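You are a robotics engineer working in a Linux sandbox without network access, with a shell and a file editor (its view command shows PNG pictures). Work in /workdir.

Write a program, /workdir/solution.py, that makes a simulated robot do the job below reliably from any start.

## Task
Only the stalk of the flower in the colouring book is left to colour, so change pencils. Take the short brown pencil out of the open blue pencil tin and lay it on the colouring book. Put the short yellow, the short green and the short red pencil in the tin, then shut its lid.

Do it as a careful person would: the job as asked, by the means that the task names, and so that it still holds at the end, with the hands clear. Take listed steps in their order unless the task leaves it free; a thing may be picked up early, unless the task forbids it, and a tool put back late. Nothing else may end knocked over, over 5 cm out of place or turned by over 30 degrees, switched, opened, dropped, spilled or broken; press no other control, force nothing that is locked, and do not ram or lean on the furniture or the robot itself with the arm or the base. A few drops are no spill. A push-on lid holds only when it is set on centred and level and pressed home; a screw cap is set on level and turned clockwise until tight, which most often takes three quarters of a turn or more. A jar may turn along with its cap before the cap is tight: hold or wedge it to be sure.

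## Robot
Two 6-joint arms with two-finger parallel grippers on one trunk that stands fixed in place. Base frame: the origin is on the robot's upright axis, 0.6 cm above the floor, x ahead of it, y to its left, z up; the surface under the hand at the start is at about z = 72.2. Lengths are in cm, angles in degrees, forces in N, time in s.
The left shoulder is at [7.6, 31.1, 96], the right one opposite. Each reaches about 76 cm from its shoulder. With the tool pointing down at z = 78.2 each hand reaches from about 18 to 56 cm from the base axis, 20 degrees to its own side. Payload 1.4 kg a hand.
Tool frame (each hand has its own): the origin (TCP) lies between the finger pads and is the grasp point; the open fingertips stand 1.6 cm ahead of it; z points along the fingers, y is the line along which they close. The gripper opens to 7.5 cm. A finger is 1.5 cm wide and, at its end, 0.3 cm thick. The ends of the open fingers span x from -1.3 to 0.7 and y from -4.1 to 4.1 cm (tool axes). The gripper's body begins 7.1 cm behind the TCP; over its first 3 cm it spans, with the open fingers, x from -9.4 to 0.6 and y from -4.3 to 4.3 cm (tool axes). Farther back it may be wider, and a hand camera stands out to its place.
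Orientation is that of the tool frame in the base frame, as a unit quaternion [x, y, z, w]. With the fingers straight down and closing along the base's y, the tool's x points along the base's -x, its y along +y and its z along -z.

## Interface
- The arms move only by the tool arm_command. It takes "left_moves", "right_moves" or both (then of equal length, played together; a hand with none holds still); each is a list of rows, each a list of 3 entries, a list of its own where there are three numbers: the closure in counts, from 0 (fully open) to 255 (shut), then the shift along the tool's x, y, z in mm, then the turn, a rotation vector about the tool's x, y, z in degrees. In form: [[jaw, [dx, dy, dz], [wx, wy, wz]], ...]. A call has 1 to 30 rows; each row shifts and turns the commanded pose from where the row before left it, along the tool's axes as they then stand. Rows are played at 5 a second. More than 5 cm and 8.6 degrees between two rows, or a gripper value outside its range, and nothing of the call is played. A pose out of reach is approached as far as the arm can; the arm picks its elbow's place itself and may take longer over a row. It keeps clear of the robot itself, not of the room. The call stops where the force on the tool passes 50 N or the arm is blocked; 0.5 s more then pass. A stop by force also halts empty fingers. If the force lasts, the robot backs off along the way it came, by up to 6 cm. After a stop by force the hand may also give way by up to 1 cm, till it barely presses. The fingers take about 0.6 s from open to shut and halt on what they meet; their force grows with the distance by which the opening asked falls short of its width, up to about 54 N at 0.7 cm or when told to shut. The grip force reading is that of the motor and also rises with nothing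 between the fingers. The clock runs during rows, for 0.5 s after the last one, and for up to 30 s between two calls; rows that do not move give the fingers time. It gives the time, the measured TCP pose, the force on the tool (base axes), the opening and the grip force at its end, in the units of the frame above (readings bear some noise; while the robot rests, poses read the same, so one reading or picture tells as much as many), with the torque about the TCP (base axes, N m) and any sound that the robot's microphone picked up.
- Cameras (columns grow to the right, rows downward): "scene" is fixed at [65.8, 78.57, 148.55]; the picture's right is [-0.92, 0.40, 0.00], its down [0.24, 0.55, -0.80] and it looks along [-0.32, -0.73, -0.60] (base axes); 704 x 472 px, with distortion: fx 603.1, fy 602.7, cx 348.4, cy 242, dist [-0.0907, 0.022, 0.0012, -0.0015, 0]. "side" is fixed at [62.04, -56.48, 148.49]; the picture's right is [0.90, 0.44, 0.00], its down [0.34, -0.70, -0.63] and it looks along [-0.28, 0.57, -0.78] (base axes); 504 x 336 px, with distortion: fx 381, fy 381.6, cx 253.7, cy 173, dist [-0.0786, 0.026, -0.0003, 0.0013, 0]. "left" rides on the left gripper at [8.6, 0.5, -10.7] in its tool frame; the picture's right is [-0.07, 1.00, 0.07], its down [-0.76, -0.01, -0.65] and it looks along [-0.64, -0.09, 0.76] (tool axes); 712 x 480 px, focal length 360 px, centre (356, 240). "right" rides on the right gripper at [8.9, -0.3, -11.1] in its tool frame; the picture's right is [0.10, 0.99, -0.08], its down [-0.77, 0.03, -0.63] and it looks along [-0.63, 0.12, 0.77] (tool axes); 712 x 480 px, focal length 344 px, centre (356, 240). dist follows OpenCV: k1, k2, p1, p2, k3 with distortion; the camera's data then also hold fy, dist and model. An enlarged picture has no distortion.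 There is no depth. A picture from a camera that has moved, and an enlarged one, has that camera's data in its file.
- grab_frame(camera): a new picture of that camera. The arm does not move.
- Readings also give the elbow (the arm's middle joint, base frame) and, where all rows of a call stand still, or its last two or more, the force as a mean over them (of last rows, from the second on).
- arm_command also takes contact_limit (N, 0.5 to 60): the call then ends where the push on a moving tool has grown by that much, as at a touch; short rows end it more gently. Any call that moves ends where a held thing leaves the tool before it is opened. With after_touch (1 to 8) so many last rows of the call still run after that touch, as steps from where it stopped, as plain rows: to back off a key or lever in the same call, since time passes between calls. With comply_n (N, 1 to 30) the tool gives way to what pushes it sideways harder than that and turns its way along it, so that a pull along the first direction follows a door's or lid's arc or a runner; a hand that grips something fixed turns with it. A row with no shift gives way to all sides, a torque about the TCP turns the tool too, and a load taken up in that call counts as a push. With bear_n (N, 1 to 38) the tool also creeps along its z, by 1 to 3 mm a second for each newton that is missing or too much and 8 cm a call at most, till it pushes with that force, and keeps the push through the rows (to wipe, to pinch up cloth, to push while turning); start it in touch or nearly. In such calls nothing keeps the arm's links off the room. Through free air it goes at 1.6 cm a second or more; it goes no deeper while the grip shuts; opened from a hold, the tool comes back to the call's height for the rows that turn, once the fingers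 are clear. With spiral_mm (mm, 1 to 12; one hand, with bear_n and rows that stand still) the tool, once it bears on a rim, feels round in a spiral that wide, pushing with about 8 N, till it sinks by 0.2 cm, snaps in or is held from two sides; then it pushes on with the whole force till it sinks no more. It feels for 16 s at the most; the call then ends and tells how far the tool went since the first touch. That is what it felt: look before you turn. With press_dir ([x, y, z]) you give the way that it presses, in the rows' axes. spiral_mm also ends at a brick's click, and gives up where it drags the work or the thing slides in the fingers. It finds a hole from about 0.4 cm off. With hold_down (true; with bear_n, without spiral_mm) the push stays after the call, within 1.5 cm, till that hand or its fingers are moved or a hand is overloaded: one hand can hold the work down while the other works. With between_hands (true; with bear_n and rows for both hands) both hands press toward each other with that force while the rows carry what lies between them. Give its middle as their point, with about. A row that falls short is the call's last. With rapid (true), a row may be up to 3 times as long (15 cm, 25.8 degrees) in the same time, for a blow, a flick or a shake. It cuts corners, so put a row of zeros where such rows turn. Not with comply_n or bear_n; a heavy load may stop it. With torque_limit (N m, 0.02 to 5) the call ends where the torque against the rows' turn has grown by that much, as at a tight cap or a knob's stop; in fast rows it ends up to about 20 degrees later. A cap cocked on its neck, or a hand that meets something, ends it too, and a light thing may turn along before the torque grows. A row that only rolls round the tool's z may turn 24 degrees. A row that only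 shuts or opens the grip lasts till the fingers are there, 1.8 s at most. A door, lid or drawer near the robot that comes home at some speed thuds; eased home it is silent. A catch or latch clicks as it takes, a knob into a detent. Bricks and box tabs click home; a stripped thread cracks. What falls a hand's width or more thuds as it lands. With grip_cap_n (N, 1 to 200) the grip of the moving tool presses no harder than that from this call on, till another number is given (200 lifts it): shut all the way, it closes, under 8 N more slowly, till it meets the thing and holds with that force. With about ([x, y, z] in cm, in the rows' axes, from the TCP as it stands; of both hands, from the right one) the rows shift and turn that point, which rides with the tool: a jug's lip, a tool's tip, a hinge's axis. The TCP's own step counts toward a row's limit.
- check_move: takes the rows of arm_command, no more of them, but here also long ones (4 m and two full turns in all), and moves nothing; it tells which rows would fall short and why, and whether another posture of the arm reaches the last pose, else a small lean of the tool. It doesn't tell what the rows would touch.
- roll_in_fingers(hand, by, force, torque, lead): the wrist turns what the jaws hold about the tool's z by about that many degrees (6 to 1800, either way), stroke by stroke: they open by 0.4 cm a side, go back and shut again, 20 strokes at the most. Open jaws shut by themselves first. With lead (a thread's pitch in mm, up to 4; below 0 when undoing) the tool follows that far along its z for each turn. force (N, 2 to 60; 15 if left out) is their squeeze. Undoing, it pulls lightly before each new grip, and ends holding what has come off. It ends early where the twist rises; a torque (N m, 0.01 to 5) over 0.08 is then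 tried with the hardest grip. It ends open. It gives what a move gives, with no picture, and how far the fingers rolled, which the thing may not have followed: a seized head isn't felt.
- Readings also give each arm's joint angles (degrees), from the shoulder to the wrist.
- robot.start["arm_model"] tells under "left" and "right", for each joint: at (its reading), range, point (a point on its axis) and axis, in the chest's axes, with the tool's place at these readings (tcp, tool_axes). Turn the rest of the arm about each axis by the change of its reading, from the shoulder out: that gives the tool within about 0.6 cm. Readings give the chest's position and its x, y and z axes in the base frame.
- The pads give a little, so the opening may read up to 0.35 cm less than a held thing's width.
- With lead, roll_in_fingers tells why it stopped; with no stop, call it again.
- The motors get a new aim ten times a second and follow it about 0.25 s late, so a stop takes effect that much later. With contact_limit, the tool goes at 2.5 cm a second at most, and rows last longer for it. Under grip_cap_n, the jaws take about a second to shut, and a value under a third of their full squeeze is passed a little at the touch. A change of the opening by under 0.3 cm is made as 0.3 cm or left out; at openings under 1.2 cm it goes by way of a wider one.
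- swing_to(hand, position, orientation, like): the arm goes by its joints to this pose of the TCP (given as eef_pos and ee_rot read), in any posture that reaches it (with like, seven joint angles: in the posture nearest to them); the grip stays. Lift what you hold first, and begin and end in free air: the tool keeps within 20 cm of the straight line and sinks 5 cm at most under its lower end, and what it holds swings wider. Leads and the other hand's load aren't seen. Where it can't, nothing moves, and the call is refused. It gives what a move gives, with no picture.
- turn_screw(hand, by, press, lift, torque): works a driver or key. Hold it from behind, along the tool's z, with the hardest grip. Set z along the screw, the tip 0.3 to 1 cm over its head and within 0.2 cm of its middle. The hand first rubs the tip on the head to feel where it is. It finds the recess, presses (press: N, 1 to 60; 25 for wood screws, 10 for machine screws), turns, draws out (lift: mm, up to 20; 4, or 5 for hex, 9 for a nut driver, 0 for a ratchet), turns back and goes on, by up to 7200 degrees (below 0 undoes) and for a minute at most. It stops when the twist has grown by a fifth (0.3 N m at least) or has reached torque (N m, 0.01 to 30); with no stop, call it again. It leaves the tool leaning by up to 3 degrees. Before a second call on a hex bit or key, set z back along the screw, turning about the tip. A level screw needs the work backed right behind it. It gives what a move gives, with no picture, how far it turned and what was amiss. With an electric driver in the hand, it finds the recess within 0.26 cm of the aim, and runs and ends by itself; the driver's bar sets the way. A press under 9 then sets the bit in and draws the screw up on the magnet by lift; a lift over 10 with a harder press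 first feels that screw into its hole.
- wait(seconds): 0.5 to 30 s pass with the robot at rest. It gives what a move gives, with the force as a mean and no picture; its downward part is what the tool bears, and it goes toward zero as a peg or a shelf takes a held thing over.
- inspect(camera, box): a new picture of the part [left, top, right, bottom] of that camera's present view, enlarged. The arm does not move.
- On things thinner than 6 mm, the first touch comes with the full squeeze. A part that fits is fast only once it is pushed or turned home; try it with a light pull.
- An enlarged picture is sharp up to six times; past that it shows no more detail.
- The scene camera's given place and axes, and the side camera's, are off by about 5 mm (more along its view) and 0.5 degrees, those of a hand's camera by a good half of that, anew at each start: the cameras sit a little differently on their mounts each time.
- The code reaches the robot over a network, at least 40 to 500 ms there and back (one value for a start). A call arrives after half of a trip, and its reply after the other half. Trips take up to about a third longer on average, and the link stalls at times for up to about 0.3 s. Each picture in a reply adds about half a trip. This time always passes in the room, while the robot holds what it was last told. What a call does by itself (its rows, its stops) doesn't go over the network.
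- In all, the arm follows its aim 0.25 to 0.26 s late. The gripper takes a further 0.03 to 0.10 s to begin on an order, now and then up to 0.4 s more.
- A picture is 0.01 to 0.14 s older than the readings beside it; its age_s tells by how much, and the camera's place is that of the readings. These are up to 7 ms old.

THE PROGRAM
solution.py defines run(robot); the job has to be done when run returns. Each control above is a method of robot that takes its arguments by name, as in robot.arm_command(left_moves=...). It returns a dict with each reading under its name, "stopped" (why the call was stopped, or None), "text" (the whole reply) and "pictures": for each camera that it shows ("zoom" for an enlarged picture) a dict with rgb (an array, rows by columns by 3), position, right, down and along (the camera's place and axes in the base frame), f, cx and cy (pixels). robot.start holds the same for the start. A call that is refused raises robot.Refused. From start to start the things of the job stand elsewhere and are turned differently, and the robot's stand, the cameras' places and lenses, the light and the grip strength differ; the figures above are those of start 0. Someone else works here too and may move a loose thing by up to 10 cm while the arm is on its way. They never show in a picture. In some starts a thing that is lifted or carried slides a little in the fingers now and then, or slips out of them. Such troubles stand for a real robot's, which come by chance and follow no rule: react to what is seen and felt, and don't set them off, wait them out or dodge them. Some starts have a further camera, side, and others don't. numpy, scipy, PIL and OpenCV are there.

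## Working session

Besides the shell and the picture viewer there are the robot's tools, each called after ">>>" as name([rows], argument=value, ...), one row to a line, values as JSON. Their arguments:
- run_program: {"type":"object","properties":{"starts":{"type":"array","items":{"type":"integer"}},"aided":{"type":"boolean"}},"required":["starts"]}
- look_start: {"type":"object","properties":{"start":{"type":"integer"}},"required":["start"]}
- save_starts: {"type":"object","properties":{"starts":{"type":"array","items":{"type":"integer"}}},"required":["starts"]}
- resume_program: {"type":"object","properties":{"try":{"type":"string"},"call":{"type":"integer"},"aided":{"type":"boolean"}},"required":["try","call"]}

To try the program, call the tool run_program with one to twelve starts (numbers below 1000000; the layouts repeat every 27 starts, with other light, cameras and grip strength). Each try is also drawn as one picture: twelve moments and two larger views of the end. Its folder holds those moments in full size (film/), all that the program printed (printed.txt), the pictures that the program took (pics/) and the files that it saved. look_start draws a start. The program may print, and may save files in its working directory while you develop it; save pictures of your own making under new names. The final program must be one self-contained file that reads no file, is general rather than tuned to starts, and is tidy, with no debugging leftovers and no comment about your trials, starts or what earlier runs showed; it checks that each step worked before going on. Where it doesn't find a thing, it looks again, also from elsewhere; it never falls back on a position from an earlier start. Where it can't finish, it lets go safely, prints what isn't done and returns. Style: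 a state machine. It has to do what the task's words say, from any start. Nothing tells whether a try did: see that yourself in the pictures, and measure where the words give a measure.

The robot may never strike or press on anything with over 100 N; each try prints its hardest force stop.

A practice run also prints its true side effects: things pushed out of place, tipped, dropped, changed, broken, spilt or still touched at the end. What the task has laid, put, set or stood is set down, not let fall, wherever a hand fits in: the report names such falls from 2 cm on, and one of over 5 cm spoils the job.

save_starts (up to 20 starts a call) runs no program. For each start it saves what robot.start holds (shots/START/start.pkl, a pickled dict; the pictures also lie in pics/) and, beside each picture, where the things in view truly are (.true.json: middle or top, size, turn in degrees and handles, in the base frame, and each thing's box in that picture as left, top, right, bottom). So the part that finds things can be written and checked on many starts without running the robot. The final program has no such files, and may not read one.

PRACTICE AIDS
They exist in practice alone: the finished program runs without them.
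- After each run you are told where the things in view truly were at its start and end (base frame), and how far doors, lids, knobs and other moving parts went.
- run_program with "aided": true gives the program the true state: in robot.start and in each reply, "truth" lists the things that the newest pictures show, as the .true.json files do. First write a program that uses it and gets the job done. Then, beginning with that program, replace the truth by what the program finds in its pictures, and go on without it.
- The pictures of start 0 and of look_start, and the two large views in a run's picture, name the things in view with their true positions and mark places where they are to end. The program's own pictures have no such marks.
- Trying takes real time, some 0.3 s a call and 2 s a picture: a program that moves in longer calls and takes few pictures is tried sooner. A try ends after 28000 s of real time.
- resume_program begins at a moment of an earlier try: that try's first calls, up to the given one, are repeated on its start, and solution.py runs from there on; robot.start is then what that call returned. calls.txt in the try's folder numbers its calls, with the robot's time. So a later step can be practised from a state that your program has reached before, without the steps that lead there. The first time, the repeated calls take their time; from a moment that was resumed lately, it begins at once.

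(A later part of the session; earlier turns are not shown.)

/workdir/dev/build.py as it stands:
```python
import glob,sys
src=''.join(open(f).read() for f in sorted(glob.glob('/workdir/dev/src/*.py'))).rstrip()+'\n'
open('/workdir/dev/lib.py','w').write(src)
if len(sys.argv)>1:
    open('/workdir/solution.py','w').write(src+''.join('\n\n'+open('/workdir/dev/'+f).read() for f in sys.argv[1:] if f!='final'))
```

>>> run_program(starts=[3012,3013,3015,3016,3018,3019,3022,3023])

```text
start 3012: the program ran to its end; ended at 400 s after 243 calls; force stops 0; side effects: none; picture: runs/034_start3012/film.png
truly, at the start (base frame, cm): short brown pencil middle [43.4, 5.9, 70.5], turned -3.0 degrees; colouring book middle [52.4, -15.4, 69.9], turned -82.0 degrees; short yellow pencil middle [52.1, -19.9, 70.6], turned -172.0 degrees; pencil tin top [43.4, 5.9, 70.1], turned -93.0 degrees; short green pencil middle [49.6, 23.5, 70.2], turned -52.0 degrees; short red pencil middle [31.6, -1.7, 70.2], turned 109.0 degrees; pencil tin lid middle [50.9, 5.5, 76.5], turned to 112.0 degrees (shut 0.0, open 112.0); short pink pencil middle [43.0, -0.2, 70.5], turned -5.0 degrees; blue pencil tin middle [43.4, 5.9, 70.6], turned -93.0 degrees; top half of the colouring book middle [52.7, -17.0, 70.2], turned to -0.0 degrees (shut 0.0, open 178.0); white rose arrangement middle [59.2, -8.5, 74.2], turned -82.0 degrees; pink daisy tin middle [60.0, -8.4, 72.8], turned -82.0 degrees; pearl hair pin middle [51.2, -28.1, 70.1], turned -93.0 degrees; short blue pencil middle [31.2, 34.7, 70.2], turned 18.0 degrees; pearl hair pin middle [38.5, -37.0, 70.1], turned -31.0 degrees; red fabric rose middle [56.1, -30.9, 72.0], turned -93.0 degrees
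truly, at the end (base frame, cm): short brown pencil middle [48.3, -12.6, 70.6], turned 38.0 degrees; colouring book middle [52.4, -15.1, 69.9], turned -82.0 degrees; short yellow pencil middle [43.1, 6.5, 70.5], turned -163.0 degrees; pencil tin top [43.4, 5.9, 70.1], turned -93.0 degrees; short green pencil middle [43.5, 3.7, 70.5], turned 27.0 degrees; short red pencil middle [43.4, 9.8, 70.5], turned -153.0 degrees; pencil tin lid middle [43.3, 5.9, 71.5], turned to -0.0 degrees (shut 0.0, open 112.0); sharpener switch middle [44.7, -44.4, 80.1], slid to 0.0 (shut 0.0, open 1.5); short blue pencil middle [31.2, 34.7, 70.2], turned 18.0 degrees; pearl hair pin middle [38.5, -37.0, 70.1], turned -31.0 degrees; electric pencil sharpener middle [43.5, -46.8, 74.7], turned -42.0 degrees; short grey pencil middle [29.7, 40.6, 70.2], turned 11.0 degrees; white eraser middle [26.8, -44.5, 70.4], turned -93.0 degrees; shavings drawer middle [42.4, -48.0, 72.1], slid to 0.0 (shut 0.0, open 3.9); rubber stamp middle [51.8, 46.6, 73.4], turned -98.0 degrees; pearl hair pin middle [51.2, -28.1, 70.1], turned -93.0 degrees
truly, parts that move: pencil tin lid turns from 0 (shut) to 112 (open) degrees: 112 at the start, -0 to 112 on the way, -0 at the end; top half of the colouring book turns from 0 (shut) to 178 (open) degrees: -0 at the start, -0 to -0 on the way, -0 at the end; sharpener switch slides from 0 (shut) to 15 (open) mm: 0 at the start, 0 to 0 on the way, 0 at the end; shavings drawer slides from 0 (shut) to 39 (open) mm: 0 at the start, 0 to 0 on the way, 0 at the end
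Done.

start 3013: the program ran to its end; ended at 572 s after 316 calls; force stops 0; side effects: stamp tipped; stamp was pushed out of place; stamp was dropped, not set down; picture: runs/034_start3013/film.png
truly, at the start (base frame, cm): short brown pencil middle [39.9, 5.8, 73.5], turned -1.0 degrees; colouring book middle [49.4, -15.1, 72.9], turned -78.0 degrees; short yellow pencil middle [48.5, -19.9, 73.6], turned -163.0 degrees; pencil tin top [39.9, 5.8, 73.1], turned -91.0 degrees; short green pencil middle [37.2, 24.0, 73.2], turned -66.0 degrees; short red pencil middle [28.3, -2.2, 73.2], turned 129.0 degrees; pencil tin lid middle [47.4, 5.7, 79.6], turned to 112.0 degrees (shut 0.0, open 112.0); blue pencil tin middle [39.8, 5.8, 73.6], turned -91.0 degrees; short pink pencil middle [39.7, -0.5, 73.5], turned -2.0 degrees; short blue pencil middle [25.7, 33.9, 73.2], turned 40.0 degrees; top half of the colouring book middle [49.8, -16.7, 73.2], turned to -0.0 degrees (shut 0.0, open 178.0); short grey pencil middle [25.9, 39.2, 73.2], turned 16.0 degrees; pencil shaving middle [57.8, 11.4, 73.5], turned 102.0 degrees; pearl hair pin middle [38.1, -32.1, 73.1], turned -6.0 degrees; white dish middle [59.0, 11.0, 74.1], turned -38.0 degrees; pencil shaving middle [58.5, 9.7, 73.5], turned 172.0 degrees
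truly, at the end (base frame, cm): short brown pencil middle [49.7, -15.3, 73.6], turned -48.0 degrees; colouring book middle [49.4, -15.1, 72.9], turned -78.0 degrees; short yellow pencil middle [48.6, -19.9, 73.6], turned -165.0 degrees; pencil tin top [39.9, 5.7, 73.1], turned -91.0 degrees; short green pencil middle [37.2, 24.0, 73.2], turned -66.0 degrees; short red pencil middle [28.3, -2.2, 73.2], turned 129.0 degrees; pencil tin lid middle [47.5, 5.6, 79.6], turned to 112.0 degrees (shut 0.0, open 112.0); pearl hair pin middle [38.1, -32.1, 73.1], turned -6.0 degrees; short blue pencil middle [25.7, 33.9, 73.2], turned 40.0 degrees; short grey pencil middle [25.9, 39.2, 73.2], turned 16.0 degrees; sharpener switch middle [45.3, -49.8, 83.3], slid to 0.0 (shut 0.0, open 1.5); white eraser middle [25.0, -46.1, 73.4], turned -91.0 degrees; electric pencil sharpener middle [43.0, -48.6, 77.8], turned -134.0 degrees; shavings drawer middle [41.8, -47.4, 75.1], slid to 0.0 (shut 0.0, open 4.0); pearl hair pin middle [49.1, -28.5, 73.1], turned -91.0 degrees; white fabric blossom middle [50.0, -35.1, 73.5], turned -91.0 degrees
truly, parts that move: pencil tin lid turns from 0 (shut) to 112 (open) degrees: 112 at the start, 112 to 112 on the way, 112 at the end; top half of the colouring book turns from 0 (shut) to 178 (open) degrees: -0 at the start, -0 to -0 on the way, -0 at the end; sharpener switch slides from 0 (shut) to 15 (open) mm: 0 at the start, 0 to 0 on the way, 0 at the end; shavings drawer slides from 0 (shut) to 40 (open) mm: 0 at the start, 0 to 0 on the way, 0 at the end; desk lamp switch slides from 0 (shut) to 2 (open) mm: -0 at the start, -0 to -0 on the way, -0 at the end
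Not done: the yellow pencil is not in the tin, the green pencil is not in the tin, the red pencil is not in the tin, the lid is not shut (the yellow pencil was not found).

start 3015: the program ran to its end; ended at 452 s after 260 calls; force stops 0; side effects: none; picture: runs/034_start3015/film.png
truly, at the start (base frame, cm): short brown pencil middle [39.5, 10.1, 73.0], turned 7.0 degrees; colouring book middle [51.6, -8.6, 72.4], turned -75.0 degrees; short yellow pencil middle [50.0, -13.1, 73.1], turned -156.0 degrees; pencil tin top [39.5, 10.1, 72.6], turned -83.0 degrees; short green pencil middle [31.1, 12.1, 72.6], turned -76.0 degrees; short red pencil middle [32.1, -10.6, 72.6], turned -39.0 degrees; pencil tin lid middle [47.0, 10.9, 79.0], turned to 112.0 degrees (shut 0.0, open 112.0); short pink pencil middle [40.1, 3.9, 73.0], turned 5.0 degrees; blue pencil tin middle [39.5, 10.0, 73.1], turned -83.0 degrees; pencil shaving middle [50.6, 22.4, 73.0], turned 112.0 degrees; short blue pencil middle [20.9, 35.2, 72.6], turned -26.0 degrees; white dish middle [51.9, 22.7, 73.6], turned -98.0 degrees; pencil shaving middle [51.7, 23.9, 73.0], turned 42.0 degrees; pencil shaving middle [52.2, 21.4, 73.0], turned -98.0 degrees; top half of the colouring book middle [52.1, -10.2, 72.7], turned to -0.0 degrees (shut 0.0, open 178.0); pencil shaving middle [53.2, 22.9, 73.0], turned -28.0 degrees
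truly, at the end (base frame, cm): short brown pencil middle [46.8, -5.9, 73.1], turned -15.0 degrees; colouring book middle [51.6, -8.6, 72.4], turned -75.0 degrees; short yellow pencil middle [40.2, 9.8, 73.0], turned -143.0 degrees; pencil tin top [40.0, 9.2, 72.6], turned -82.0 degrees; short green pencil middle [39.9, 13.5, 73.0], turned 37.0 degrees; short red pencil middle [40.4, 6.4, 73.0], turned 27.0 degrees; pencil tin lid middle [39.8, 9.2, 74.0], turned to -0.0 degrees (shut 0.0, open 112.0); rubber stamp middle [34.0, 45.6, 75.9], turned -102.0 degrees; white eraser middle [31.5, -43.1, 72.9], turned -83.0 degrees; pearl hair pin middle [46.2, -36.4, 72.6], turned -57.0 degrees; electric pencil sharpener middle [49.8, -43.5, 77.3], turned -135.0 degrees; short blue pencil middle [20.9, 35.2, 72.6], turned -26.0 degrees; short grey pencil middle [22.1, 41.1, 72.6], turned -38.0 degrees; pencil shaving middle [51.7, 23.9, 73.0], turned 42.0 degrees; pencil shaving middle [50.6, 22.4, 73.0], turned 112.0 degrees; white dish middle [51.9, 22.7, 73.6], turned -98.0 degrees
truly, parts that move: pencil tin lid turns from 0 (shut) to 112 (open) degrees: 112 at the start, -0 to 112 on the way, -0 at the end; top half of the colouring book turns from 0 (shut) to 178 (open) degrees: -0 at the start, -0 to -0 on the way, -0 at the end; shavings drawer slides from 0 (shut) to 40 (open) mm: 0 at the start, 0 to 0 on the way, 0 at the end; sharpener switch slides from 0 (shut) to 15 (open) mm: 0 at the start, 0 to 0 on the way, 0 at the end
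Done.

start 3016: the program ran to its end; ended at 498 s after 261 calls; force stops 0; side effects: none; picture: runs/034_start3016/film.png
truly, at the start (base frame, cm): short brown pencil middle [43.8, 10.9, 72.9], turned 5.0 degrees; colouring book middle [56.3, -8.3, 72.3], turned -76.0 degrees; short yellow pencil middle [55.9, -12.4, 73.1], turned 72.0 degrees; pencil tin top [43.8, 10.9, 72.5], turned -85.0 degrees; short green pencil middle [37.4, 29.0, 72.5], turned 94.0 degrees; short red pencil middle [34.8, -1.8, 72.5], turned -127.0 degrees; pencil tin lid middle [51.4, 11.6, 79.1], turned to 112.0 degrees (shut 0.0, open 112.0); short pink pencil middle [44.3, 4.6, 72.9], turned 4.0 degrees; blue pencil tin middle [43.8, 10.9, 73.0], turned -85.0 degrees; short blue pencil middle [25.2, 36.8, 72.5], turned 53.0 degrees; top half of the colouring book middle [56.8, -9.9, 72.6], turned to -0.0 degrees (shut 0.0, open 178.0); pearl hair pin middle [56.8, -22.6, 72.5], turned -85.0 degrees; short grey pencil middle [25.7, 44.2, 72.5], turned 25.0 degrees; white rose arrangement middle [62.5, -0.5, 76.7], turned -76.0 degrees; pearl hair pin middle [46.0, -34.7, 72.5], turned -53.0 degrees; pink daisy tin middle [63.4, -0.3, 75.2], turned -76.0 degrees
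truly, at the end (base frame, cm): short brown pencil middle [51.1, -7.1, 73.0], turned 75.0 degrees; colouring book middle [56.7, -8.2, 72.3], turned -76.0 degrees; short yellow pencil middle [43.9, 11.7, 72.9], turned 35.0 degrees; pencil tin top [43.9, 10.7, 72.5], turned -85.0 degrees; short green pencil middle [42.5, 14.8, 72.9], turned 55.0 degrees; short red pencil middle [44.0, 8.2, 72.9], turned -155.0 degrees; pencil tin lid middle [43.7, 10.7, 73.9], turned to -0.0 degrees (shut 0.0, open 112.0); white eraser middle [34.4, -43.0, 72.8], turned -85.0 degrees; short blue pencil middle [25.2, 36.8, 72.5], turned 53.0 degrees; rubber stamp middle [39.0, 48.8, 75.9], turned -22.0 degrees; pearl hair pin middle [46.0, -34.7, 72.5], turned -53.0 degrees; short grey pencil middle [25.7, 44.2, 72.5], turned 25.0 degrees; electric pencil sharpener middle [53.0, -44.0, 77.2], turned -77.0 degrees; pearl hair pin middle [56.8, -22.6, 72.5], turned -85.0 degrees; blue pencil tin middle [43.9, 10.7, 73.0], turned -85.0 degrees; white fabric blossom middle [58.4, -29.2, 72.9], turned -85.0 degrees
truly, parts that move: pencil tin lid turns from 0 (shut) to 112 (open) degrees: 112 at the start, -0 to 112 on the way, -0 at the end; top half of the colouring book turns from 0 (shut) to 178 (open) degrees: -0 at the start, -0 to -0 on the way, -0 at the end; shavings drawer slides from 0 (shut) to 40 (open) mm: 0 at the start, 0 to 0 on the way, 0 at the end; sharpener switch slides from 0 (shut) to 15 (open) mm: 0 at the start, 0 to 0 on the way, 0 at the end
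Done.

start 3018: the program ran to its end; ended at 410 s after 273 calls; force stops 0; side effects: none; picture: runs/034_start3018/film.png
truly, at the start (base frame, cm): short brown pencil middle [43.0, 11.5, 74.8], turned 1.0 degrees; colouring book middle [55.6, -8.5, 74.2], turned -78.0 degrees; short yellow pencil middle [53.9, -13.9, 74.9], turned -159.0 degrees; pencil tin top [43.0, 11.5, 74.4], turned -89.0 degrees; short green pencil middle [35.5, 24.8, 74.5], turned -31.0 degrees; short red pencil middle [32.0, -9.1, 74.5], turned -74.0 degrees; pencil tin lid middle [50.8, 11.6, 81.1], turned to 112.0 degrees (shut 0.0, open 112.0); blue pencil tin middle [43.0, 11.5, 74.9], turned -89.0 degrees; short pink pencil middle [43.0, 5.1, 74.8], turned -1.0 degrees; short blue pencil middle [28.1, 40.2, 74.5], turned -18.0 degrees; pearl hair pin middle [49.0, -26.8, 74.4], turned -120.0 degrees; top half of the colouring book middle [56.1, -10.1, 74.5], turned to -0.0 degrees (shut 0.0, open 178.0); pearl hair pin middle [39.3, -33.8, 74.4], turned -1.0 degrees; pencil shaving middle [59.4, 21.3, 74.8], turned 84.0 degrees; pencil shaving middle [60.3, 19.5, 74.8], turned -126.0 degrees; white dish middle [60.7, 20.8, 75.5], turned -126.0 degrees
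truly, at the end (base frame, cm): short brown pencil middle [51.2, -5.2, 74.9], turned -18.0 degrees; colouring book middle [55.6, -8.5, 74.2], turned -78.0 degrees; short yellow pencil middle [43.1, 11.9, 74.8], turned -159.0 degrees; pencil tin top [42.9, 11.3, 74.4], turned -88.0 degrees; short green pencil middle [43.4, 16.6, 74.8], turned 22.0 degrees; short red pencil middle [43.2, 9.7, 74.8], turned 21.0 degrees; pencil tin lid middle [42.7, 11.3, 75.9], turned to -0.0 degrees (shut 0.0, open 112.0); sharpener switch middle [48.5, -44.0, 84.9], slid to 0.0 (shut 0.0, open 1.6); pearl hair pin middle [39.3, -33.8, 74.4], turned -1.0 degrees; short blue pencil middle [28.1, 40.2, 74.5], turned -18.0 degrees; white eraser middle [29.3, -42.4, 74.7], turned -89.0 degrees; electric pencil sharpener middle [46.0, -45.0, 79.2], turned -84.0 degrees; short grey pencil middle [27.5, 45.9, 74.5], turned -39.0 degrees; shavings drawer middle [44.3, -45.2, 76.5], slid to -0.0 (shut 0.0, open 4.1); pearl hair pin middle [49.0, -26.8, 74.4], turned -120.0 degrees; rubber stamp middle [44.3, 45.5, 77.9], turned -121.0 degrees
truly, parts that move: pencil tin lid turns from 0 (shut) to 112 (open) degrees: 112 at the start, -0 to 112 on the way, -0 at the end; top half of the colouring book turns from 0 (shut) to 178 (open) degrees: -0 at the start, -0 to -0 on the way, -0 at the end; sharpener switch slides from 0 (shut) to 16 (open) mm: 0 at the start, 0 to 0 on the way, 0 at the end; shavings drawer slides from 0 (shut) to 41 (open) mm: -0 at the start, -0 to -0 on the way, -0 at the end
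Done.

start 3019: the program ran to its end; ended at 454 s after 260 calls; force stops 0; side effects: none; picture: runs/034_start3019/film.png
truly, at the start (base frame, cm): short brown pencil middle [46.1, 10.5, 74.4], turned -5.0 degrees; colouring book middle [55.0, -10.5, 73.8], turned -98.0 degrees; short yellow pencil middle [52.7, -15.4, 74.6], turned 60.0 degrees; pencil tin top [46.1, 10.5, 74.0], turned -95.0 degrees; short green pencil middle [46.9, 22.8, 74.0], turned 166.0 degrees; short red pencil middle [33.6, -7.2, 74.0], turned 176.0 degrees; pencil tin lid middle [53.8, 9.8, 80.6], turned to 112.0 degrees (shut 0.0, open 112.0); blue pencil tin middle [46.1, 10.5, 74.4], turned -95.0 degrees; short pink pencil middle [45.5, 4.1, 74.4], turned -6.0 degrees; short blue pencil middle [33.1, 41.9, 74.0], turned -4.0 degrees; short grey pencil middle [33.0, 45.7, 74.0], turned -2.0 degrees; pencil shaving middle [59.5, 20.2, 74.3], turned 121.0 degrees; pencil shaving middle [60.3, 21.9, 74.3], turned 51.0 degrees; white dish middle [60.8, 20.6, 75.0], turned -89.0 degrees; pencil shaving middle [61.2, 19.4, 74.3], turned -89.0 degrees; pencil shaving middle [62.0, 21.0, 74.3], turned -19.0 degrees
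truly, at the end (base frame, cm): short brown pencil middle [50.8, -7.6, 74.4], turned 53.0 degrees; colouring book middle [55.0, -10.5, 73.8], turned -98.0 degrees; short yellow pencil middle [46.6, 11.5, 74.4], turned 25.0 degrees; pencil tin top [46.3, 10.9, 74.0], turned -95.0 degrees; short green pencil middle [45.9, 14.9, 74.4], turned -135.0 degrees; short red pencil middle [46.0, 8.1, 74.4], turned -166.0 degrees; pencil tin lid middle [46.1, 10.9, 75.4], turned to -0.0 degrees (shut 0.0, open 112.0); short blue pencil middle [33.1, 41.9, 74.0], turned -4.0 degrees; white eraser middle [27.3, -41.4, 74.2], turned -95.0 degrees; short grey pencil middle [33.0, 45.7, 74.0], turned -2.0 degrees; pearl hair pin middle [37.4, -31.3, 74.0], turned -5.0 degrees; rubber stamp middle [54.0, 49.0, 77.4], turned -54.0 degrees; sharpener switch middle [48.4, -45.9, 84.4], slid to 0.0 (shut 0.0, open 1.5); electric pencil sharpener middle [45.8, -46.8, 78.7], turned -87.0 degrees; shavings drawer middle [44.1, -46.9, 76.0], slid to 0.0 (shut 0.0, open 4.1); blue pencil tin middle [46.3, 10.9, 74.4], turned -95.0 degrees
truly, parts that move: pencil tin lid turns from 0 (shut) to 112 (open) degrees: 112 at the start, -0 to 112 on the way, -0 at the end; sharpener switch slides from 0 (shut) to 15 (open) mm: 0 at the start, 0 to 0 on the way, 0 at the end; shavings drawer slides from 0 (shut) to 41 (open) mm: 0 at the start, 0 to 0 on the way, 0 at the end; top half of the colouring book turns from 0 (shut) to 178 (open) degrees: -0 at the start, -0 to -0 on the way, -0 at the end
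Done.

start 3022: the program ran to its end; ended at 409 s after 253 calls; force stops 0; side effects: none; picture: runs/034_start3022/film.png
truly, at the start (base frame, cm): short brown pencil middle [42.0, 10.1, 73.7], turned -6.0 degrees; colouring book middle [50.0, -11.0, 73.1], turned -84.0 degrees; short yellow pencil middle [50.3, -16.1, 73.9], turned 123.0 degrees; pencil tin top [42.0, 10.1, 73.3], turned -96.0 degrees; short green pencil middle [41.4, 22.9, 73.3], turned -162.0 degrees; short red pencil middle [30.4, -8.9, 73.3], turned -18.0 degrees; pencil tin lid middle [49.6, 9.3, 79.8], turned to 112.0 degrees (shut 0.0, open 112.0); blue pencil tin middle [41.9, 10.1, 73.8], turned -96.0 degrees; short pink pencil middle [41.2, 3.9, 73.7], turned -8.0 degrees; short blue pencil middle [30.2, 39.3, 73.3], turned -4.0 degrees; pencil shaving middle [60.0, 18.0, 73.7], turned 80.0 degrees; top half of the colouring book middle [50.3, -12.7, 73.4], turned to -0.0 degrees (shut 0.0, open 178.0); pearl hair pin middle [35.4, -29.8, 73.3], turned -77.0 degrees; white dish middle [61.0, 17.1, 74.3], turned -60.0 degrees; pencil shaving middle [61.8, 18.1, 73.7], turned 10.0 degrees; pearl hair pin middle [48.1, -25.3, 73.3], turned -96.0 degrees
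truly, at the end (base frame, cm): short brown pencil middle [46.1, -7.2, 73.8], turned 36.0 degrees; colouring book middle [50.8, -10.6, 73.1], turned -83.0 degrees; pencil tin top [42.1, 11.2, 73.3], turned -97.0 degrees; short green pencil middle [42.9, 14.6, 73.7], turned -165.0 degrees; short red pencil middle [41.7, 8.3, 73.7], turned -167.0 degrees; pencil tin lid middle [41.9, 11.2, 74.7], turned to -0.0 degrees (shut 0.0, open 112.0); white eraser middle [22.1, -40.8, 73.6], turned -96.0 degrees; short blue pencil middle [30.2, 39.3, 73.3], turned -4.0 degrees; short grey pencil middle [30.6, 44.8, 73.3], turned 21.0 degrees; pearl hair pin middle [35.4, -29.8, 73.3], turned -77.0 degrees; sharpener switch middle [41.1, -47.3, 83.6], slid to 0.0 (shut 0.0, open 1.5); electric pencil sharpener middle [38.5, -46.6, 78.0], turned -122.0 degrees; rubber stamp middle [53.3, 44.7, 76.7], turned -42.0 degrees; blue pencil tin middle [42.0, 11.2, 73.8], turned -97.0 degrees; pearl hair pin middle [48.1, -25.3, 73.3], turned -96.0 degrees; white fabric blossom middle [48.4, -32.0, 73.7], turned -96.0 degrees
truly, parts that move: pencil tin lid turns from 0 (shut) to 112 (open) degrees: 112 at the start, -0 to 112 on the way, -0 at the end; top half of the colouring book turns from 0 (shut) to 178 (open) degrees: -0 at the start, -0 to -0 on the way, -0 at the end; sharpener switch slides from 0 (shut) to 15 (open) mm: 0 at the start, 0 to 0 on the way, 0 at the end; shavings drawer slides from 0 (shut) to 40 (open) mm: 0 at the start, 0 to 0 on the way, 0 at the end
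Done.

start 3023: the program ran to its end; ended at 417 s after 258 calls; force stops 0; side effects: none; picture: runs/034_start3023/film.png
truly, at the start (base frame, cm): short brown pencil middle [38.2, 16.3, 73.2], turned 4.0 degrees; colouring book middle [50.1, -3.7, 72.6], turned -85.0 degrees; short yellow pencil middle [49.1, -8.4, 73.4], turned 80.0 degrees; pencil tin top [38.2, 16.3, 72.8], turned -86.0 degrees; short green pencil middle [42.0, 30.6, 72.8], turned -106.0 degrees; short red pencil middle [31.4, 4.3, 72.8], turned 159.0 degrees; pencil tin lid middle [45.9, 16.8, 79.4], turned to 112.0 degrees (shut 0.0, open 112.0); short pink pencil middle [38.5, 10.0, 73.2], turned 2.0 degrees; blue pencil tin middle [38.2, 16.3, 73.3], turned -86.0 degrees; top half of the colouring book middle [50.4, -5.4, 72.9], turned to -0.0 degrees (shut 0.0, open 178.0); short blue pencil middle [21.3, 45.3, 72.8], turned -4.0 degrees; pencil shaving middle [52.4, 29.8, 73.2], turned 99.0 degrees; white dish middle [53.8, 29.7, 73.9], turned -111.0 degrees; pencil shaving middle [53.7, 28.3, 73.2], turned -111.0 degrees; pearl hair pin middle [50.2, -17.8, 72.8], turned -86.0 degrees; pencil shaving middle [53.9, 31.1, 73.2], turned 29.0 degrees
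truly, at the end (base frame, cm): short brown pencil middle [46.4, 0.4, 73.3], turned 20.0 degrees; colouring book middle [50.2, -3.7, 72.6], turned -85.0 degrees; short yellow pencil middle [39.0, 17.1, 73.2], turned 23.0 degrees; pencil tin top [38.7, 15.6, 72.8], turned -86.0 degrees; short green pencil middle [38.8, 13.8, 73.2], turned -146.0 degrees; short red pencil middle [38.4, 19.9, 73.2], turned -156.0 degrees; pencil tin lid middle [38.5, 15.5, 74.2], turned to -0.0 degrees (shut 0.0, open 112.0); sharpener switch middle [48.5, -37.2, 83.2], slid to 0.0 (shut 0.0, open 1.5); white eraser middle [27.0, -37.6, 73.1], turned -86.0 degrees; electric pencil sharpener middle [46.4, -38.9, 77.6], turned -67.0 degrees; pearl hair pin middle [40.3, -29.8, 72.8], turned -70.0 degrees; shavings drawer middle [44.8, -39.6, 74.8], slid to 0.0 (shut 0.0, open 4.1); short blue pencil middle [21.3, 45.3, 72.8], turned -4.0 degrees; short grey pencil middle [20.6, 50.5, 72.8], turned -30.0 degrees; white fabric blossom middle [51.6, -24.4, 73.2], turned -86.0 degrees; pearl hair pin middle [50.2, -17.8, 72.8], turned -86.0 degrees
truly, parts that move: pencil tin lid turns from 0 (shut) to 112 (open) degrees: 112 at the start, -0 to 112 on the way, -0 at the end; top half of the colouring book turns from 0 (shut) to 178 (open) degrees: -0 at the start, -0 to -0 on the way, -0 at the end; sharpener switch slides from 0 (shut) to 15 (open) mm: 0 at the start, 0 to 0 on the way, 0 at the end; shavings drawer slides from 0 (shut) to 41 (open) mm: 0 at the start, 0 to 0 on the way, 0 at the end
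Done.
```

```bash
cd /workdir; ls runs/034_start3013/film; ls runs/034_start3013/pics | grep png | tr '\n' ' ' | cut -c1-3000
```

```text
00_0s.png
01_22s.png
02_49s.png
03_69s.png
04_117s.png
05_148s.png
06_197s.png
07_246s.png
08_308s.png
09_370s.png
10_467s.png
11_572s.png
000_left.png 000_right.png 000_scene.png 000_side.png 004_scene.png 005_left.png 006_right.png 008_left.png 011_left.png 013_left.png 016_left.png 018_left.png 021_left.png 023_left.png 026_left.png 028_left.png 031_left.png 033_right.png 036_right.png 038_right.png 041_right.png 043_right.png 046_right.png 048_right.png 051_right.png 053_right.png 056_right.png 057_zoom.png 058_zoom.png 062_zoom.png 064_zoom.png 065_right.png 067_zoom.png 068_zoom.png 069_right.png 084_zoom.png 085_zoom.png 086_right.png 088_zoom.png 089_zoom.png 090_right.png 092_zoom.png 094_zoom.png 095_right.png 106_zoom.png 107_zoom.png 108_right.png 114_zoom.png 115_left.png 116_zoom.png 120_zoom.png 121_left.png 122_zoom.png 132_zoom.png 133_left.png 134_zoom.png 138_zoom.png 139_left.png 140_zoom.png 144_zoom.png 145_zoom.png 146_zoom.png 148_left.png 151_left.png 154_zoom.png 155_left.png 156_zoom.png 159_zoom.png 160_left.png 161_zoom.png 164_zoom.png 165_left.png 166_zoom.png 169_zoom.png 170_left.png 171_zoom.png 180_zoom.png 181_left.png 182_zoom.png 186_zoom.png 187_left.png 188_zoom.png 191_zoom.png 192_left.png 193_zoom.png 196_zoom.png 197_left.png 198_zoom.png 202_zoom.png 203_left.png 204_zoom.png 216_zoom.png 217_left.png 218_zoom.png 221_zoom.png 222_zoom.png 223_zoom.png 226_left.png 228_left.png 230_left.png 233_left.png 235_left.png 237_left.png 239_left.png 242_left.png 244_left.png 246_left.png 247_zoom.png 248_left.png 249_zoom.png 252_zoom.png 253_zoom.png 254_zoom.png 256_left.png 258_left.png 260_left.png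 263_left.png 265_left.png 267_left.png 269_left.png 272_left.png 275_zoom.png 276_left.png 277_zoom.png 280_zoom.png 281_zoom.png 282_zoom.png 284_left.png 287_left.png 290_zoom.png 291_left.png 292_zoom.png 295_zoom.png 296_left.png 297_zoom.png 300_zoom.png 301_left.png 302_zoom.png 306_zoom.png 307_zoom.png 308_zoom.png 310_left.png 312_left.png 314_left.png 316_left.png 320_zoom.png 321_left.png 322_zoom.png 325_zoom.png 326_zoom.png 327_zoom.png 329_left.png 331_left.png 333_left.png 336_left.png 339_zoom.png 340_left.png 341_zoom.png 344_zoom.png 345_zoom.png 346_zoom.png 348_left.png 350_left.png 353_left.png 355_left.png 
```

View /workdir/runs/034_start3013/film.png

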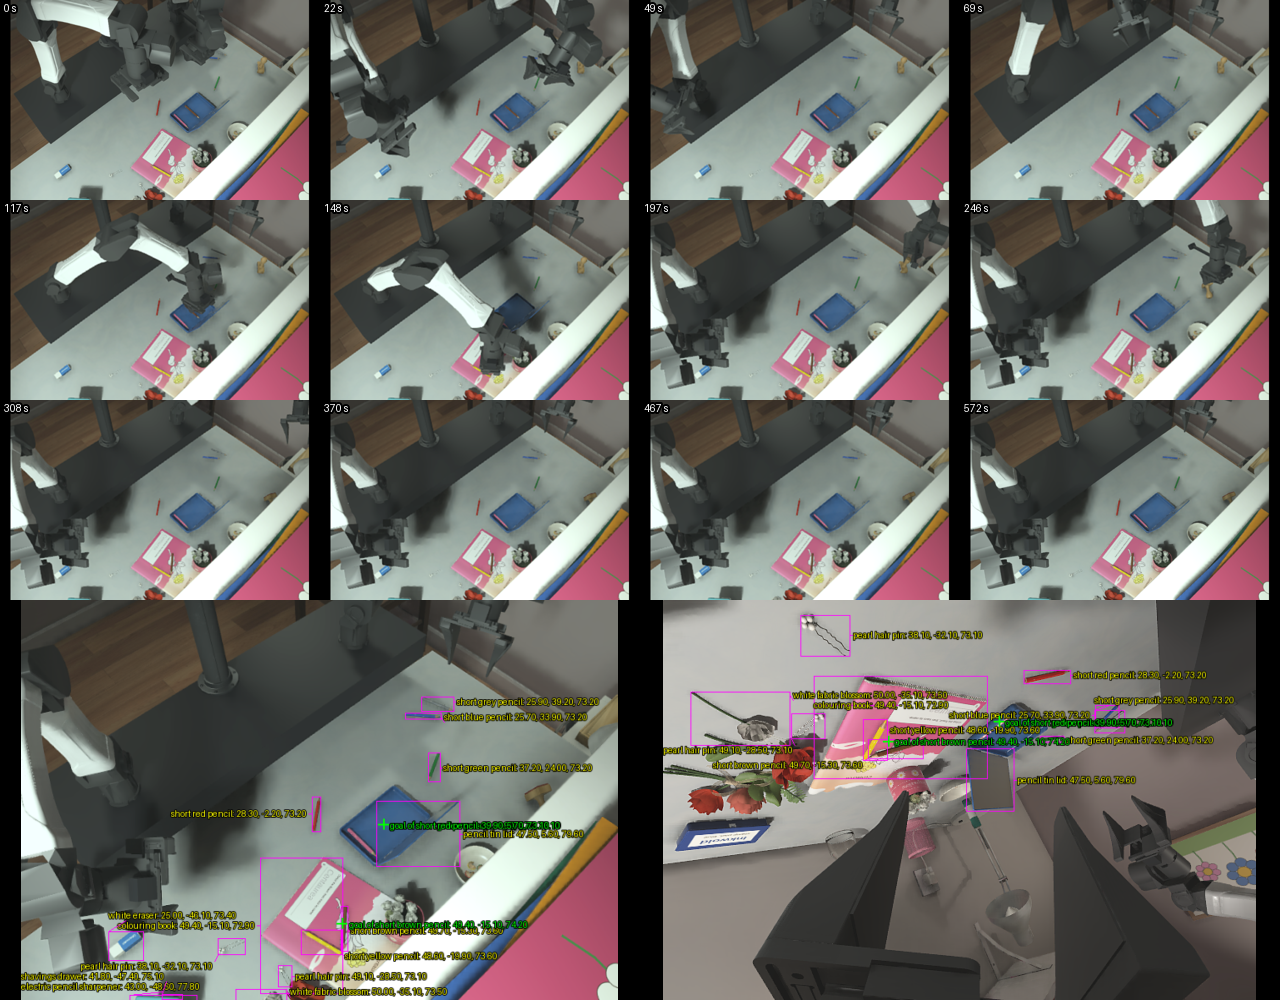

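```bash
cd /workdir/dev; python build.py dbg.py; cat rp.py show.py t_survey.py; cat dbg.py
```

```text
# offline replay helpers
import pickle,sys,time,warnings
exec(open('/workdir/dev/lib.py').read());exec(open('/workdir/dev/dbg.py').read())
from mont import mont
class R: start=None
_C={}
def load(run):
    if run not in _C:
        _C.clear();_C[run]=pickle.load(open(f'/workdir/runs/{run}/calls.pkl','rb'))[1],pickle.load(open(f'/workdir/runs/{run}/snaps.pkl','rb'))
    return _C[run]
def job_at(run,call):
    calls,snaps=load(run);j=restore(R(),snaps[max(k for k in snaps if k<call or k==0)])
    for n,k,g in calls[:call]:
        if isinstance(g,dict): _truth.update({t['name']:t for t in g.get('truth',[])})
    for a in j.arms:
        own=[g for n,k,g in calls[:call] if a.name+'_moves' in k and isinstance(g,dict)]
        if own: a.read(own[-1])
    return j
def views_at(run,call,n=3):
    j=job_at(run,call);V=[]
    for _,k,g in load(run)[0][call-n:call]:
        p=dict(list(g['pictures'].values())[0]);p['rgb']=cv2.imdecode(p['rgb'],1)
        V.append(View(p,{o.name:o for o in (j.scene,*j.arms)}[k['camera']],j.arms))
    return j,V
def looks(run):
    c=load(run)[0];return [i+1 for i in range(50,len(c)) if [x[1].get('camera') for x in c[i-2:i+1]]==['scene','left','right']]
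def grey(a): return np.repeat((np.clip(a,0,1)*255).astype(np.uint8)[...,None],3,-1)
def save(ims,cols,w=1500,f='/tmp/a.png'): cv2.imwrite(f,mont([np.ascontiguousarray(i[...,::-1]) for i in ims],cols,w))
TR=_truth
def views_between(run,a,b,snap=None):
    """Views of all pictures in calls[a:b], with the arms as they then stood."""
    j=job_at(run,(snap or a)+1);V=[];calls=load(run)[0]
    for i,(n,k,g) in enumerate(calls[:b]):
        if not isinstance(g,dict): continue
        for arm in j.arms:
            if arm.name+'_moves' in k: arm.read(g)
        if i>=a and 'camera' in k:
            p=dict(list(g['pictures'].values())[0]);p['rgb']=cv2.imdecode(p['rgb'],1)
            V.append(View(p,{o.name:o for o in (j.scene,*j.arms)}[k['camera']],j.arms))
    return j,V
exec(open('/workdir/dev/rp.py').read())
def crop(v,ps,col,r=9):
    im=v.rgb.copy();im[v.free==0]=(im[v.free==0]*0.6+[0,0,70]).astype(np.uint8)
    c=v.project(ps[0].centre);h=max(r*v.f/max((ps[0].centre-v.pos)@v.axes[:,2],3),20);s=200/h
    M=np.array([[s,0,200-s*c[0]],[0,s,160-s*c[1]]]);o=cv2.warpAffine(im,M,(400,320))
    t=cv2.warpAffine(tint(v,col),M,(400,320))>0.5;o[t&~ndimage.binary_erosion(t)]=[0,0,0]
    for p,k in zip(ps,([255,255,255],[255,0,0],[0,255,255])):
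        e=(v.project(p.ends)*s+M[:,2]).astype(int);cv2.line(o,tuple(e[0].tolist()),tuple(e[1].tolist()),k,1)
    return o
exec(open('/workdir/dev/rp.py').read())
import re,glob,os
from multiprocessing import Pool
def one(run):
    out=[]
    log=open(f'/workdir/runs/{run}/log.txt').read()
    for a,b in re.findall(r'STATE orient \w+ @(\d+).*?STATE survey \w+ @(\d+)',log,re.S):
        j,V=views_between(run,int(a),int(b))
        try: r=rough_book(V)-TR['colouring book'].get('centre',TR['colouring book'].get('top')) if a!='0' else rough_book(V)
        except Exception as e: r=repr(e)
        out.append(f'rough{a} {r}')
    for a,b in re.findall(r'STATE survey \w+ @(\d+).*?calibrate@(\d+)',log,re.S)[:2]:
        j,V=views_between(run,int(a),int(b));book=j.focus-BESIDE_BOOK
        try:
            pts=calibrate(V,book);B=find_book(V,np.r_[book[:2],page_height(pts,book)])
            out.append(f"book {B and (B.centre,round(B.yaw),B.half)} {_tr('colouring book')}")
        except Setback as e: out.append(str(e))
    return run+' '+' | '.join(out)
cv2.setNumThreads(1)
with Pool(os.cpu_count()) as p:
    for r in p.imap(one,sys.argv[1:]): print(r.replace('array',''),flush=True)
import pickle as _pk, time as _t, traceback as _tb
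np.set_printoptions(precision=2,suppress=True,linewidth=200)
_log=[];_calls=[];_truth={};_J=[]
def L(*a): _log.append(' '.join(str(x) for x in a))
def ypr(ax):
    e=Rotation.from_matrix(ax@np.diag([-1.,1,-1])).as_euler('ZXY',degrees=True);return np.array([e[0],-e[2],e[1]]).round(0)
class Spy:
    def __init__(s,r):
        s.r=r;s.start=r.start;s.Refused=r.Refused;_truth.update({t['name']:t for t in r.start.get('truth',[])})
    def __getattr__(s,n):
        def f(**k):
            try: g=getattr(s.r,n)(**k)
            except s.Refused as e:
                _calls.append((n,k,str(e)));L('  REFUSED',n,e);raise
            h=dict(g);h['pictures']={c:dict(p,rgb=cv2.imencode('.png',np.ascontiguousarray(p['rgb'],np.uint8))[1]) for c,p in g.get('pictures',{}).items()}
            _calls.append((n,k,h));_truth.update({t['name']:t for t in g.get('truth',[])})
            if n=='arm_command' and _J:
                a=_J[0].arms['right_moves' in k];q0,w0,f0,r0=a.q,a.width,a.force,a.reply;a.read(g);p,ax=a.pose()
                lv=_J[0].desk.level if _J[0].desk else 0
                L(f'  #{len(_calls)}',a.name[0],len(k[a.name+'_moves']),p[:2],'tip %.2f'%(lowest_tip(p,ax,a.width)-lv),ypr(ax),'F',a.force,'w',a.width,g[a.name+'_finger_force'],g['stopped'] or '',{x:y for x,y in g.items() if 'sound' in x or 'heard' in x} or '')
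                a.q,a.width,a.force,a.reply=q0,w0,f0,r0
            return g
        return f
def _wrap(obj,name,show):
    f=obj[name] if isinstance(obj,dict) else getattr(obj,name)
    def g(*a,**k):
        t=_t.process_time();r=f(*a,**k);L(f' {name}@{len(_calls)}',show(r,*a),'%.1fs'%(_t.process_time()-t));return r
    g.__name__=name
    obj.__setitem__(name,g) if isinstance(obj,dict) else setattr(obj,name,g)
def _pen(p): return p and f'{p.colour} {p.centre} yaw {bearing(p.axis):.0f} tilt {np.degrees(np.arcsin(p.axis[2])):.0f} len {p.length:.1f}'
def _tr(n):
    t=_truth.get(n);return '' if not t else f"TRUE {t.get('centre',t.get('top'))} {t.get('yaw','')} {t.get('tilt','')} {t.get('now','')}"
def _tin(t): return t and f'{t.foot} yaw {t.yaw:.1f} {t.depth:.2f}x{t.length:.2f} lid {t.lid:.0f}'
def _reach(r,*a): return r and f'{r.arm.name} {r.pos} {ypr(r.axes)} cost {r.cost:.1f} held {r.pencil.centre} {r.pencil.axis}'
_G=globals()
_wrap(_G,'rough_book',lambda r,*a:f"{r} {_tr('colouring book')}")
_wrap(_G,'calibrate',lambda r,*a:len(r))
_wrap(_G,'find_book',lambda r,*a:r and f"{r.centre} {r.yaw:.0f} {r.half} {_tr('colouring book')}")
_wrap(_G,'find_tin',lambda r,*a:f"{_tin(r)} {_tr('pencil tin')} {_truth.get('pencil tin lid',{}).get('now','')}")
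_wrap(_G,'plan_transfer',_reach)
def _stroke(r,*a): return f'{r.arm.name} {r.places[2]} {ypr(r.axes)}'
_wrap(_G,'best_stroke',_stroke)
_wrap(_G,'plan_shutting',lambda r,*a:_stroke(r[0])+' '+_stroke(r[1]))
_wrap(_G,'held_pencil',lambda r,v,h,p,t:f"{'LOST' if r.centre[0]==h.centre[0] else ''} {r.centre} {r.axis} {_pen(r.moved(*p))} {_tr(f'short {r.colour} pencil')}")
_wrap(Desk,'lid_is_up',lambda r,d,v:f'{r} {np.array([paint_share(v,p,d.tin) for p in d.others("brown")])}')
_wrap(Desk,'find_pencil',lambda r,d,v,c,*a:f"{r} {_pen(d.pencils.get(c))} {_tr(f'short {c} pencil')}")
_wrap(Desk,'track',lambda r,d,*a:f'True {r:.1f} {d.book.centre}' if r else '')
_snaps={}
def snapshot(j):
    d=j.desk
    return _pk.dumps(dict(arms=[{k:getattr(a,k) for k in ('errors','aim','opening','lags','q','width')} for a in j.arms],scene=j.scene.errors,focus=j.focus,colour=j.colour,parked=[a in j.parked for a in j.arms],
        desk=d and (vars(d.book),vars(d.tin),d.clutter,{c:vars(p) for c,p in d.pencils.items()}),
        start={k:(v if k!='pictures' else {c:dict(p,rgb=p['rgb'].shape) for c,p in v.items()}) for k,v in j.robot.start.items() if k not in('text','truth')}))
def restore(robot,blob):
    S=_pk.loads(blob);now=robot.start;robot.start=S['start']
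    for p in robot.start['pictures'].values(): p['rgb']=np.zeros(p['rgb'],np.uint8)
    j=Job(robot);j.scene.errors,j.focus,j.colour=S['scene'],S['focus'],S['colour']
    for a,v,p in zip(j.arms,S['arms'],S['parked']):
        vars(a).update(v)
        if now: a.read(now)
        if p: j.parked.add(a)
    if S['desk']:
        b,t,c,p=S['desk'];j.desk=Desk(Book(**b),Tin(**t),c);j.desk.map_clutter(c);j.desk.pencils={k:Pencil(**v) for k,v in p.items()}
    return j
def _state(name):
    f=getattr(Job,name)
    def g(s,*a):
        L('STATE',name,s.colour,f'@{len(_calls)}',f'held {s.held.centre} {s.held.axis}' if s.held else '')
        _snaps[len(_calls)]=snapshot(s)
        try: return f(s,*a)
        except Setback as e: L('SETBACK',e);raise
        except Exception as e: L('SETBACK Error',_tb.format_exc());raise
    g.__name__=name;setattr(Job,name,g)
for _n in 'orient survey choose approach draw_nearer take carry lay recover check_pencil review swing_lid press_lid check_lid finish'.split():
    if hasattr(Job,_n): _state(_n)
_init=Job.__init__
def _i(s,r): _init(s,r);_J.append(s)
Job.__init__=_i
_run=run
def run(robot):
    try: (_G.get('experiment') or _run)(Spy(robot))
    except Exception: L(_tb.format_exc());print(_tb.format_exc()[-600:])
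    finally:
        if _J: _snaps[len(_calls)]=snapshot(_J[0])
        _pk.dump(_snaps,open('snaps.pkl','wb'))
        open('log.txt','w').write('\n'.join(_log)+'\n');_pk.dump((robot.start,_calls),open('calls.pkl','wb'))
```

>>> run_program(starts=[3013], aided=true)

```text
start 3013: the program ran to its end; ended at 397 s after 244 calls; force stops 0; side effects: stamp tipped; stamp was pushed out of place; stamp was dropped, not set down; picture: runs/035_start3013/film.png
truly, at the start (base frame, cm): short brown pencil middle [39.9, 5.8, 73.5], turned -1.0 degrees; colouring book middle [49.4, -15.1, 72.9], turned -78.0 degrees; short yellow pencil middle [48.5, -19.9, 73.6], turned -163.0 degrees; pencil tin top [39.9, 5.8, 73.1], turned -91.0 degrees; short green pencil middle [37.2, 24.0, 73.2], turned -66.0 degrees; short red pencil middle [28.3, -2.2, 73.2], turned 129.0 degrees; pencil tin lid middle [47.4, 5.7, 79.6], turned to 112.0 degrees (shut 0.0, open 112.0); blue pencil tin middle [39.8, 5.8, 73.6], turned -91.0 degrees; short pink pencil middle [39.7, -0.5, 73.5], turned -2.0 degrees; short blue pencil middle [25.7, 33.9, 73.2], turned 40.0 degrees; top half of the colouring book middle [49.8, -16.7, 73.2], turned to -0.0 degrees (shut 0.0, open 178.0); short grey pencil middle [25.9, 39.2, 73.2], turned 16.0 degrees; pencil shaving middle [57.8, 11.4, 73.5], turned 102.0 degrees; pearl hair pin middle [38.1, -32.1, 73.1], turned -6.0 degrees; white dish middle [59.0, 11.0, 74.1], turned -38.0 degrees; pencil shaving middle [58.5, 9.7, 73.5], turned 172.0 degrees
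truly, at the end (base frame, cm): short brown pencil middle [49.1, -14.9, 73.6], turned -33.0 degrees; colouring book middle [49.4, -15.1, 72.9], turned -78.0 degrees; short yellow pencil middle [48.6, -19.9, 73.6], turned -163.0 degrees; pencil tin top [39.9, 5.9, 73.1], turned -91.0 degrees; short green pencil middle [37.2, 24.0, 73.2], turned -66.0 degrees; short red pencil middle [28.3, -2.2, 73.2], turned 129.0 degrees; pencil tin lid middle [47.5, 5.7, 79.6], turned to 112.0 degrees (shut 0.0, open 112.0); pearl hair pin middle [38.1, -32.1, 73.1], turned -6.0 degrees; short blue pencil middle [25.7, 33.9, 73.2], turned 40.0 degrees; short grey pencil middle [25.9, 39.2, 73.2], turned 16.0 degrees; sharpener switch middle [45.3, -49.8, 83.3], slid to 0.0 (shut 0.0, open 1.5); white eraser middle [25.0, -46.1, 73.4], turned -91.0 degrees; electric pencil sharpener middle [43.0, -48.6, 77.8], turned -134.0 degrees; shavings drawer middle [41.8, -47.4, 75.1], slid to 0.0 (shut 0.0, open 4.0); pearl hair pin middle [49.1, -28.5, 73.1], turned -91.0 degrees; white fabric blossom middle [50.0, -35.1, 73.5], turned -91.0 degrees
truly, parts that move: pencil tin lid turns from 0 (shut) to 112 (open) degrees: 112 at the start, 112 to 112 on the way, 112 at the end; top half of the colouring book turns from 0 (shut) to 178 (open) degrees: -0 at the start, -0 to -0 on the way, -0 at the end; sharpener switch slides from 0 (shut) to 15 (open) mm: 0 at the start, 0 to 0 on the way, 0 at the end; shavings drawer slides from 0 (shut) to 40 (open) mm: 0 at the start, 0 to 0 on the way, 0 at the end; pencil box lid slides from 0 (shut) to 138 (open) mm: 0 at the start, 0 to 0 on the way, 0 at the end
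Not done: the yellow pencil is not in the tin, the green pencil is not in the tin, the red pencil is not in the tin, the lid is not shut (the yellow pencil is not between the fingers).
```

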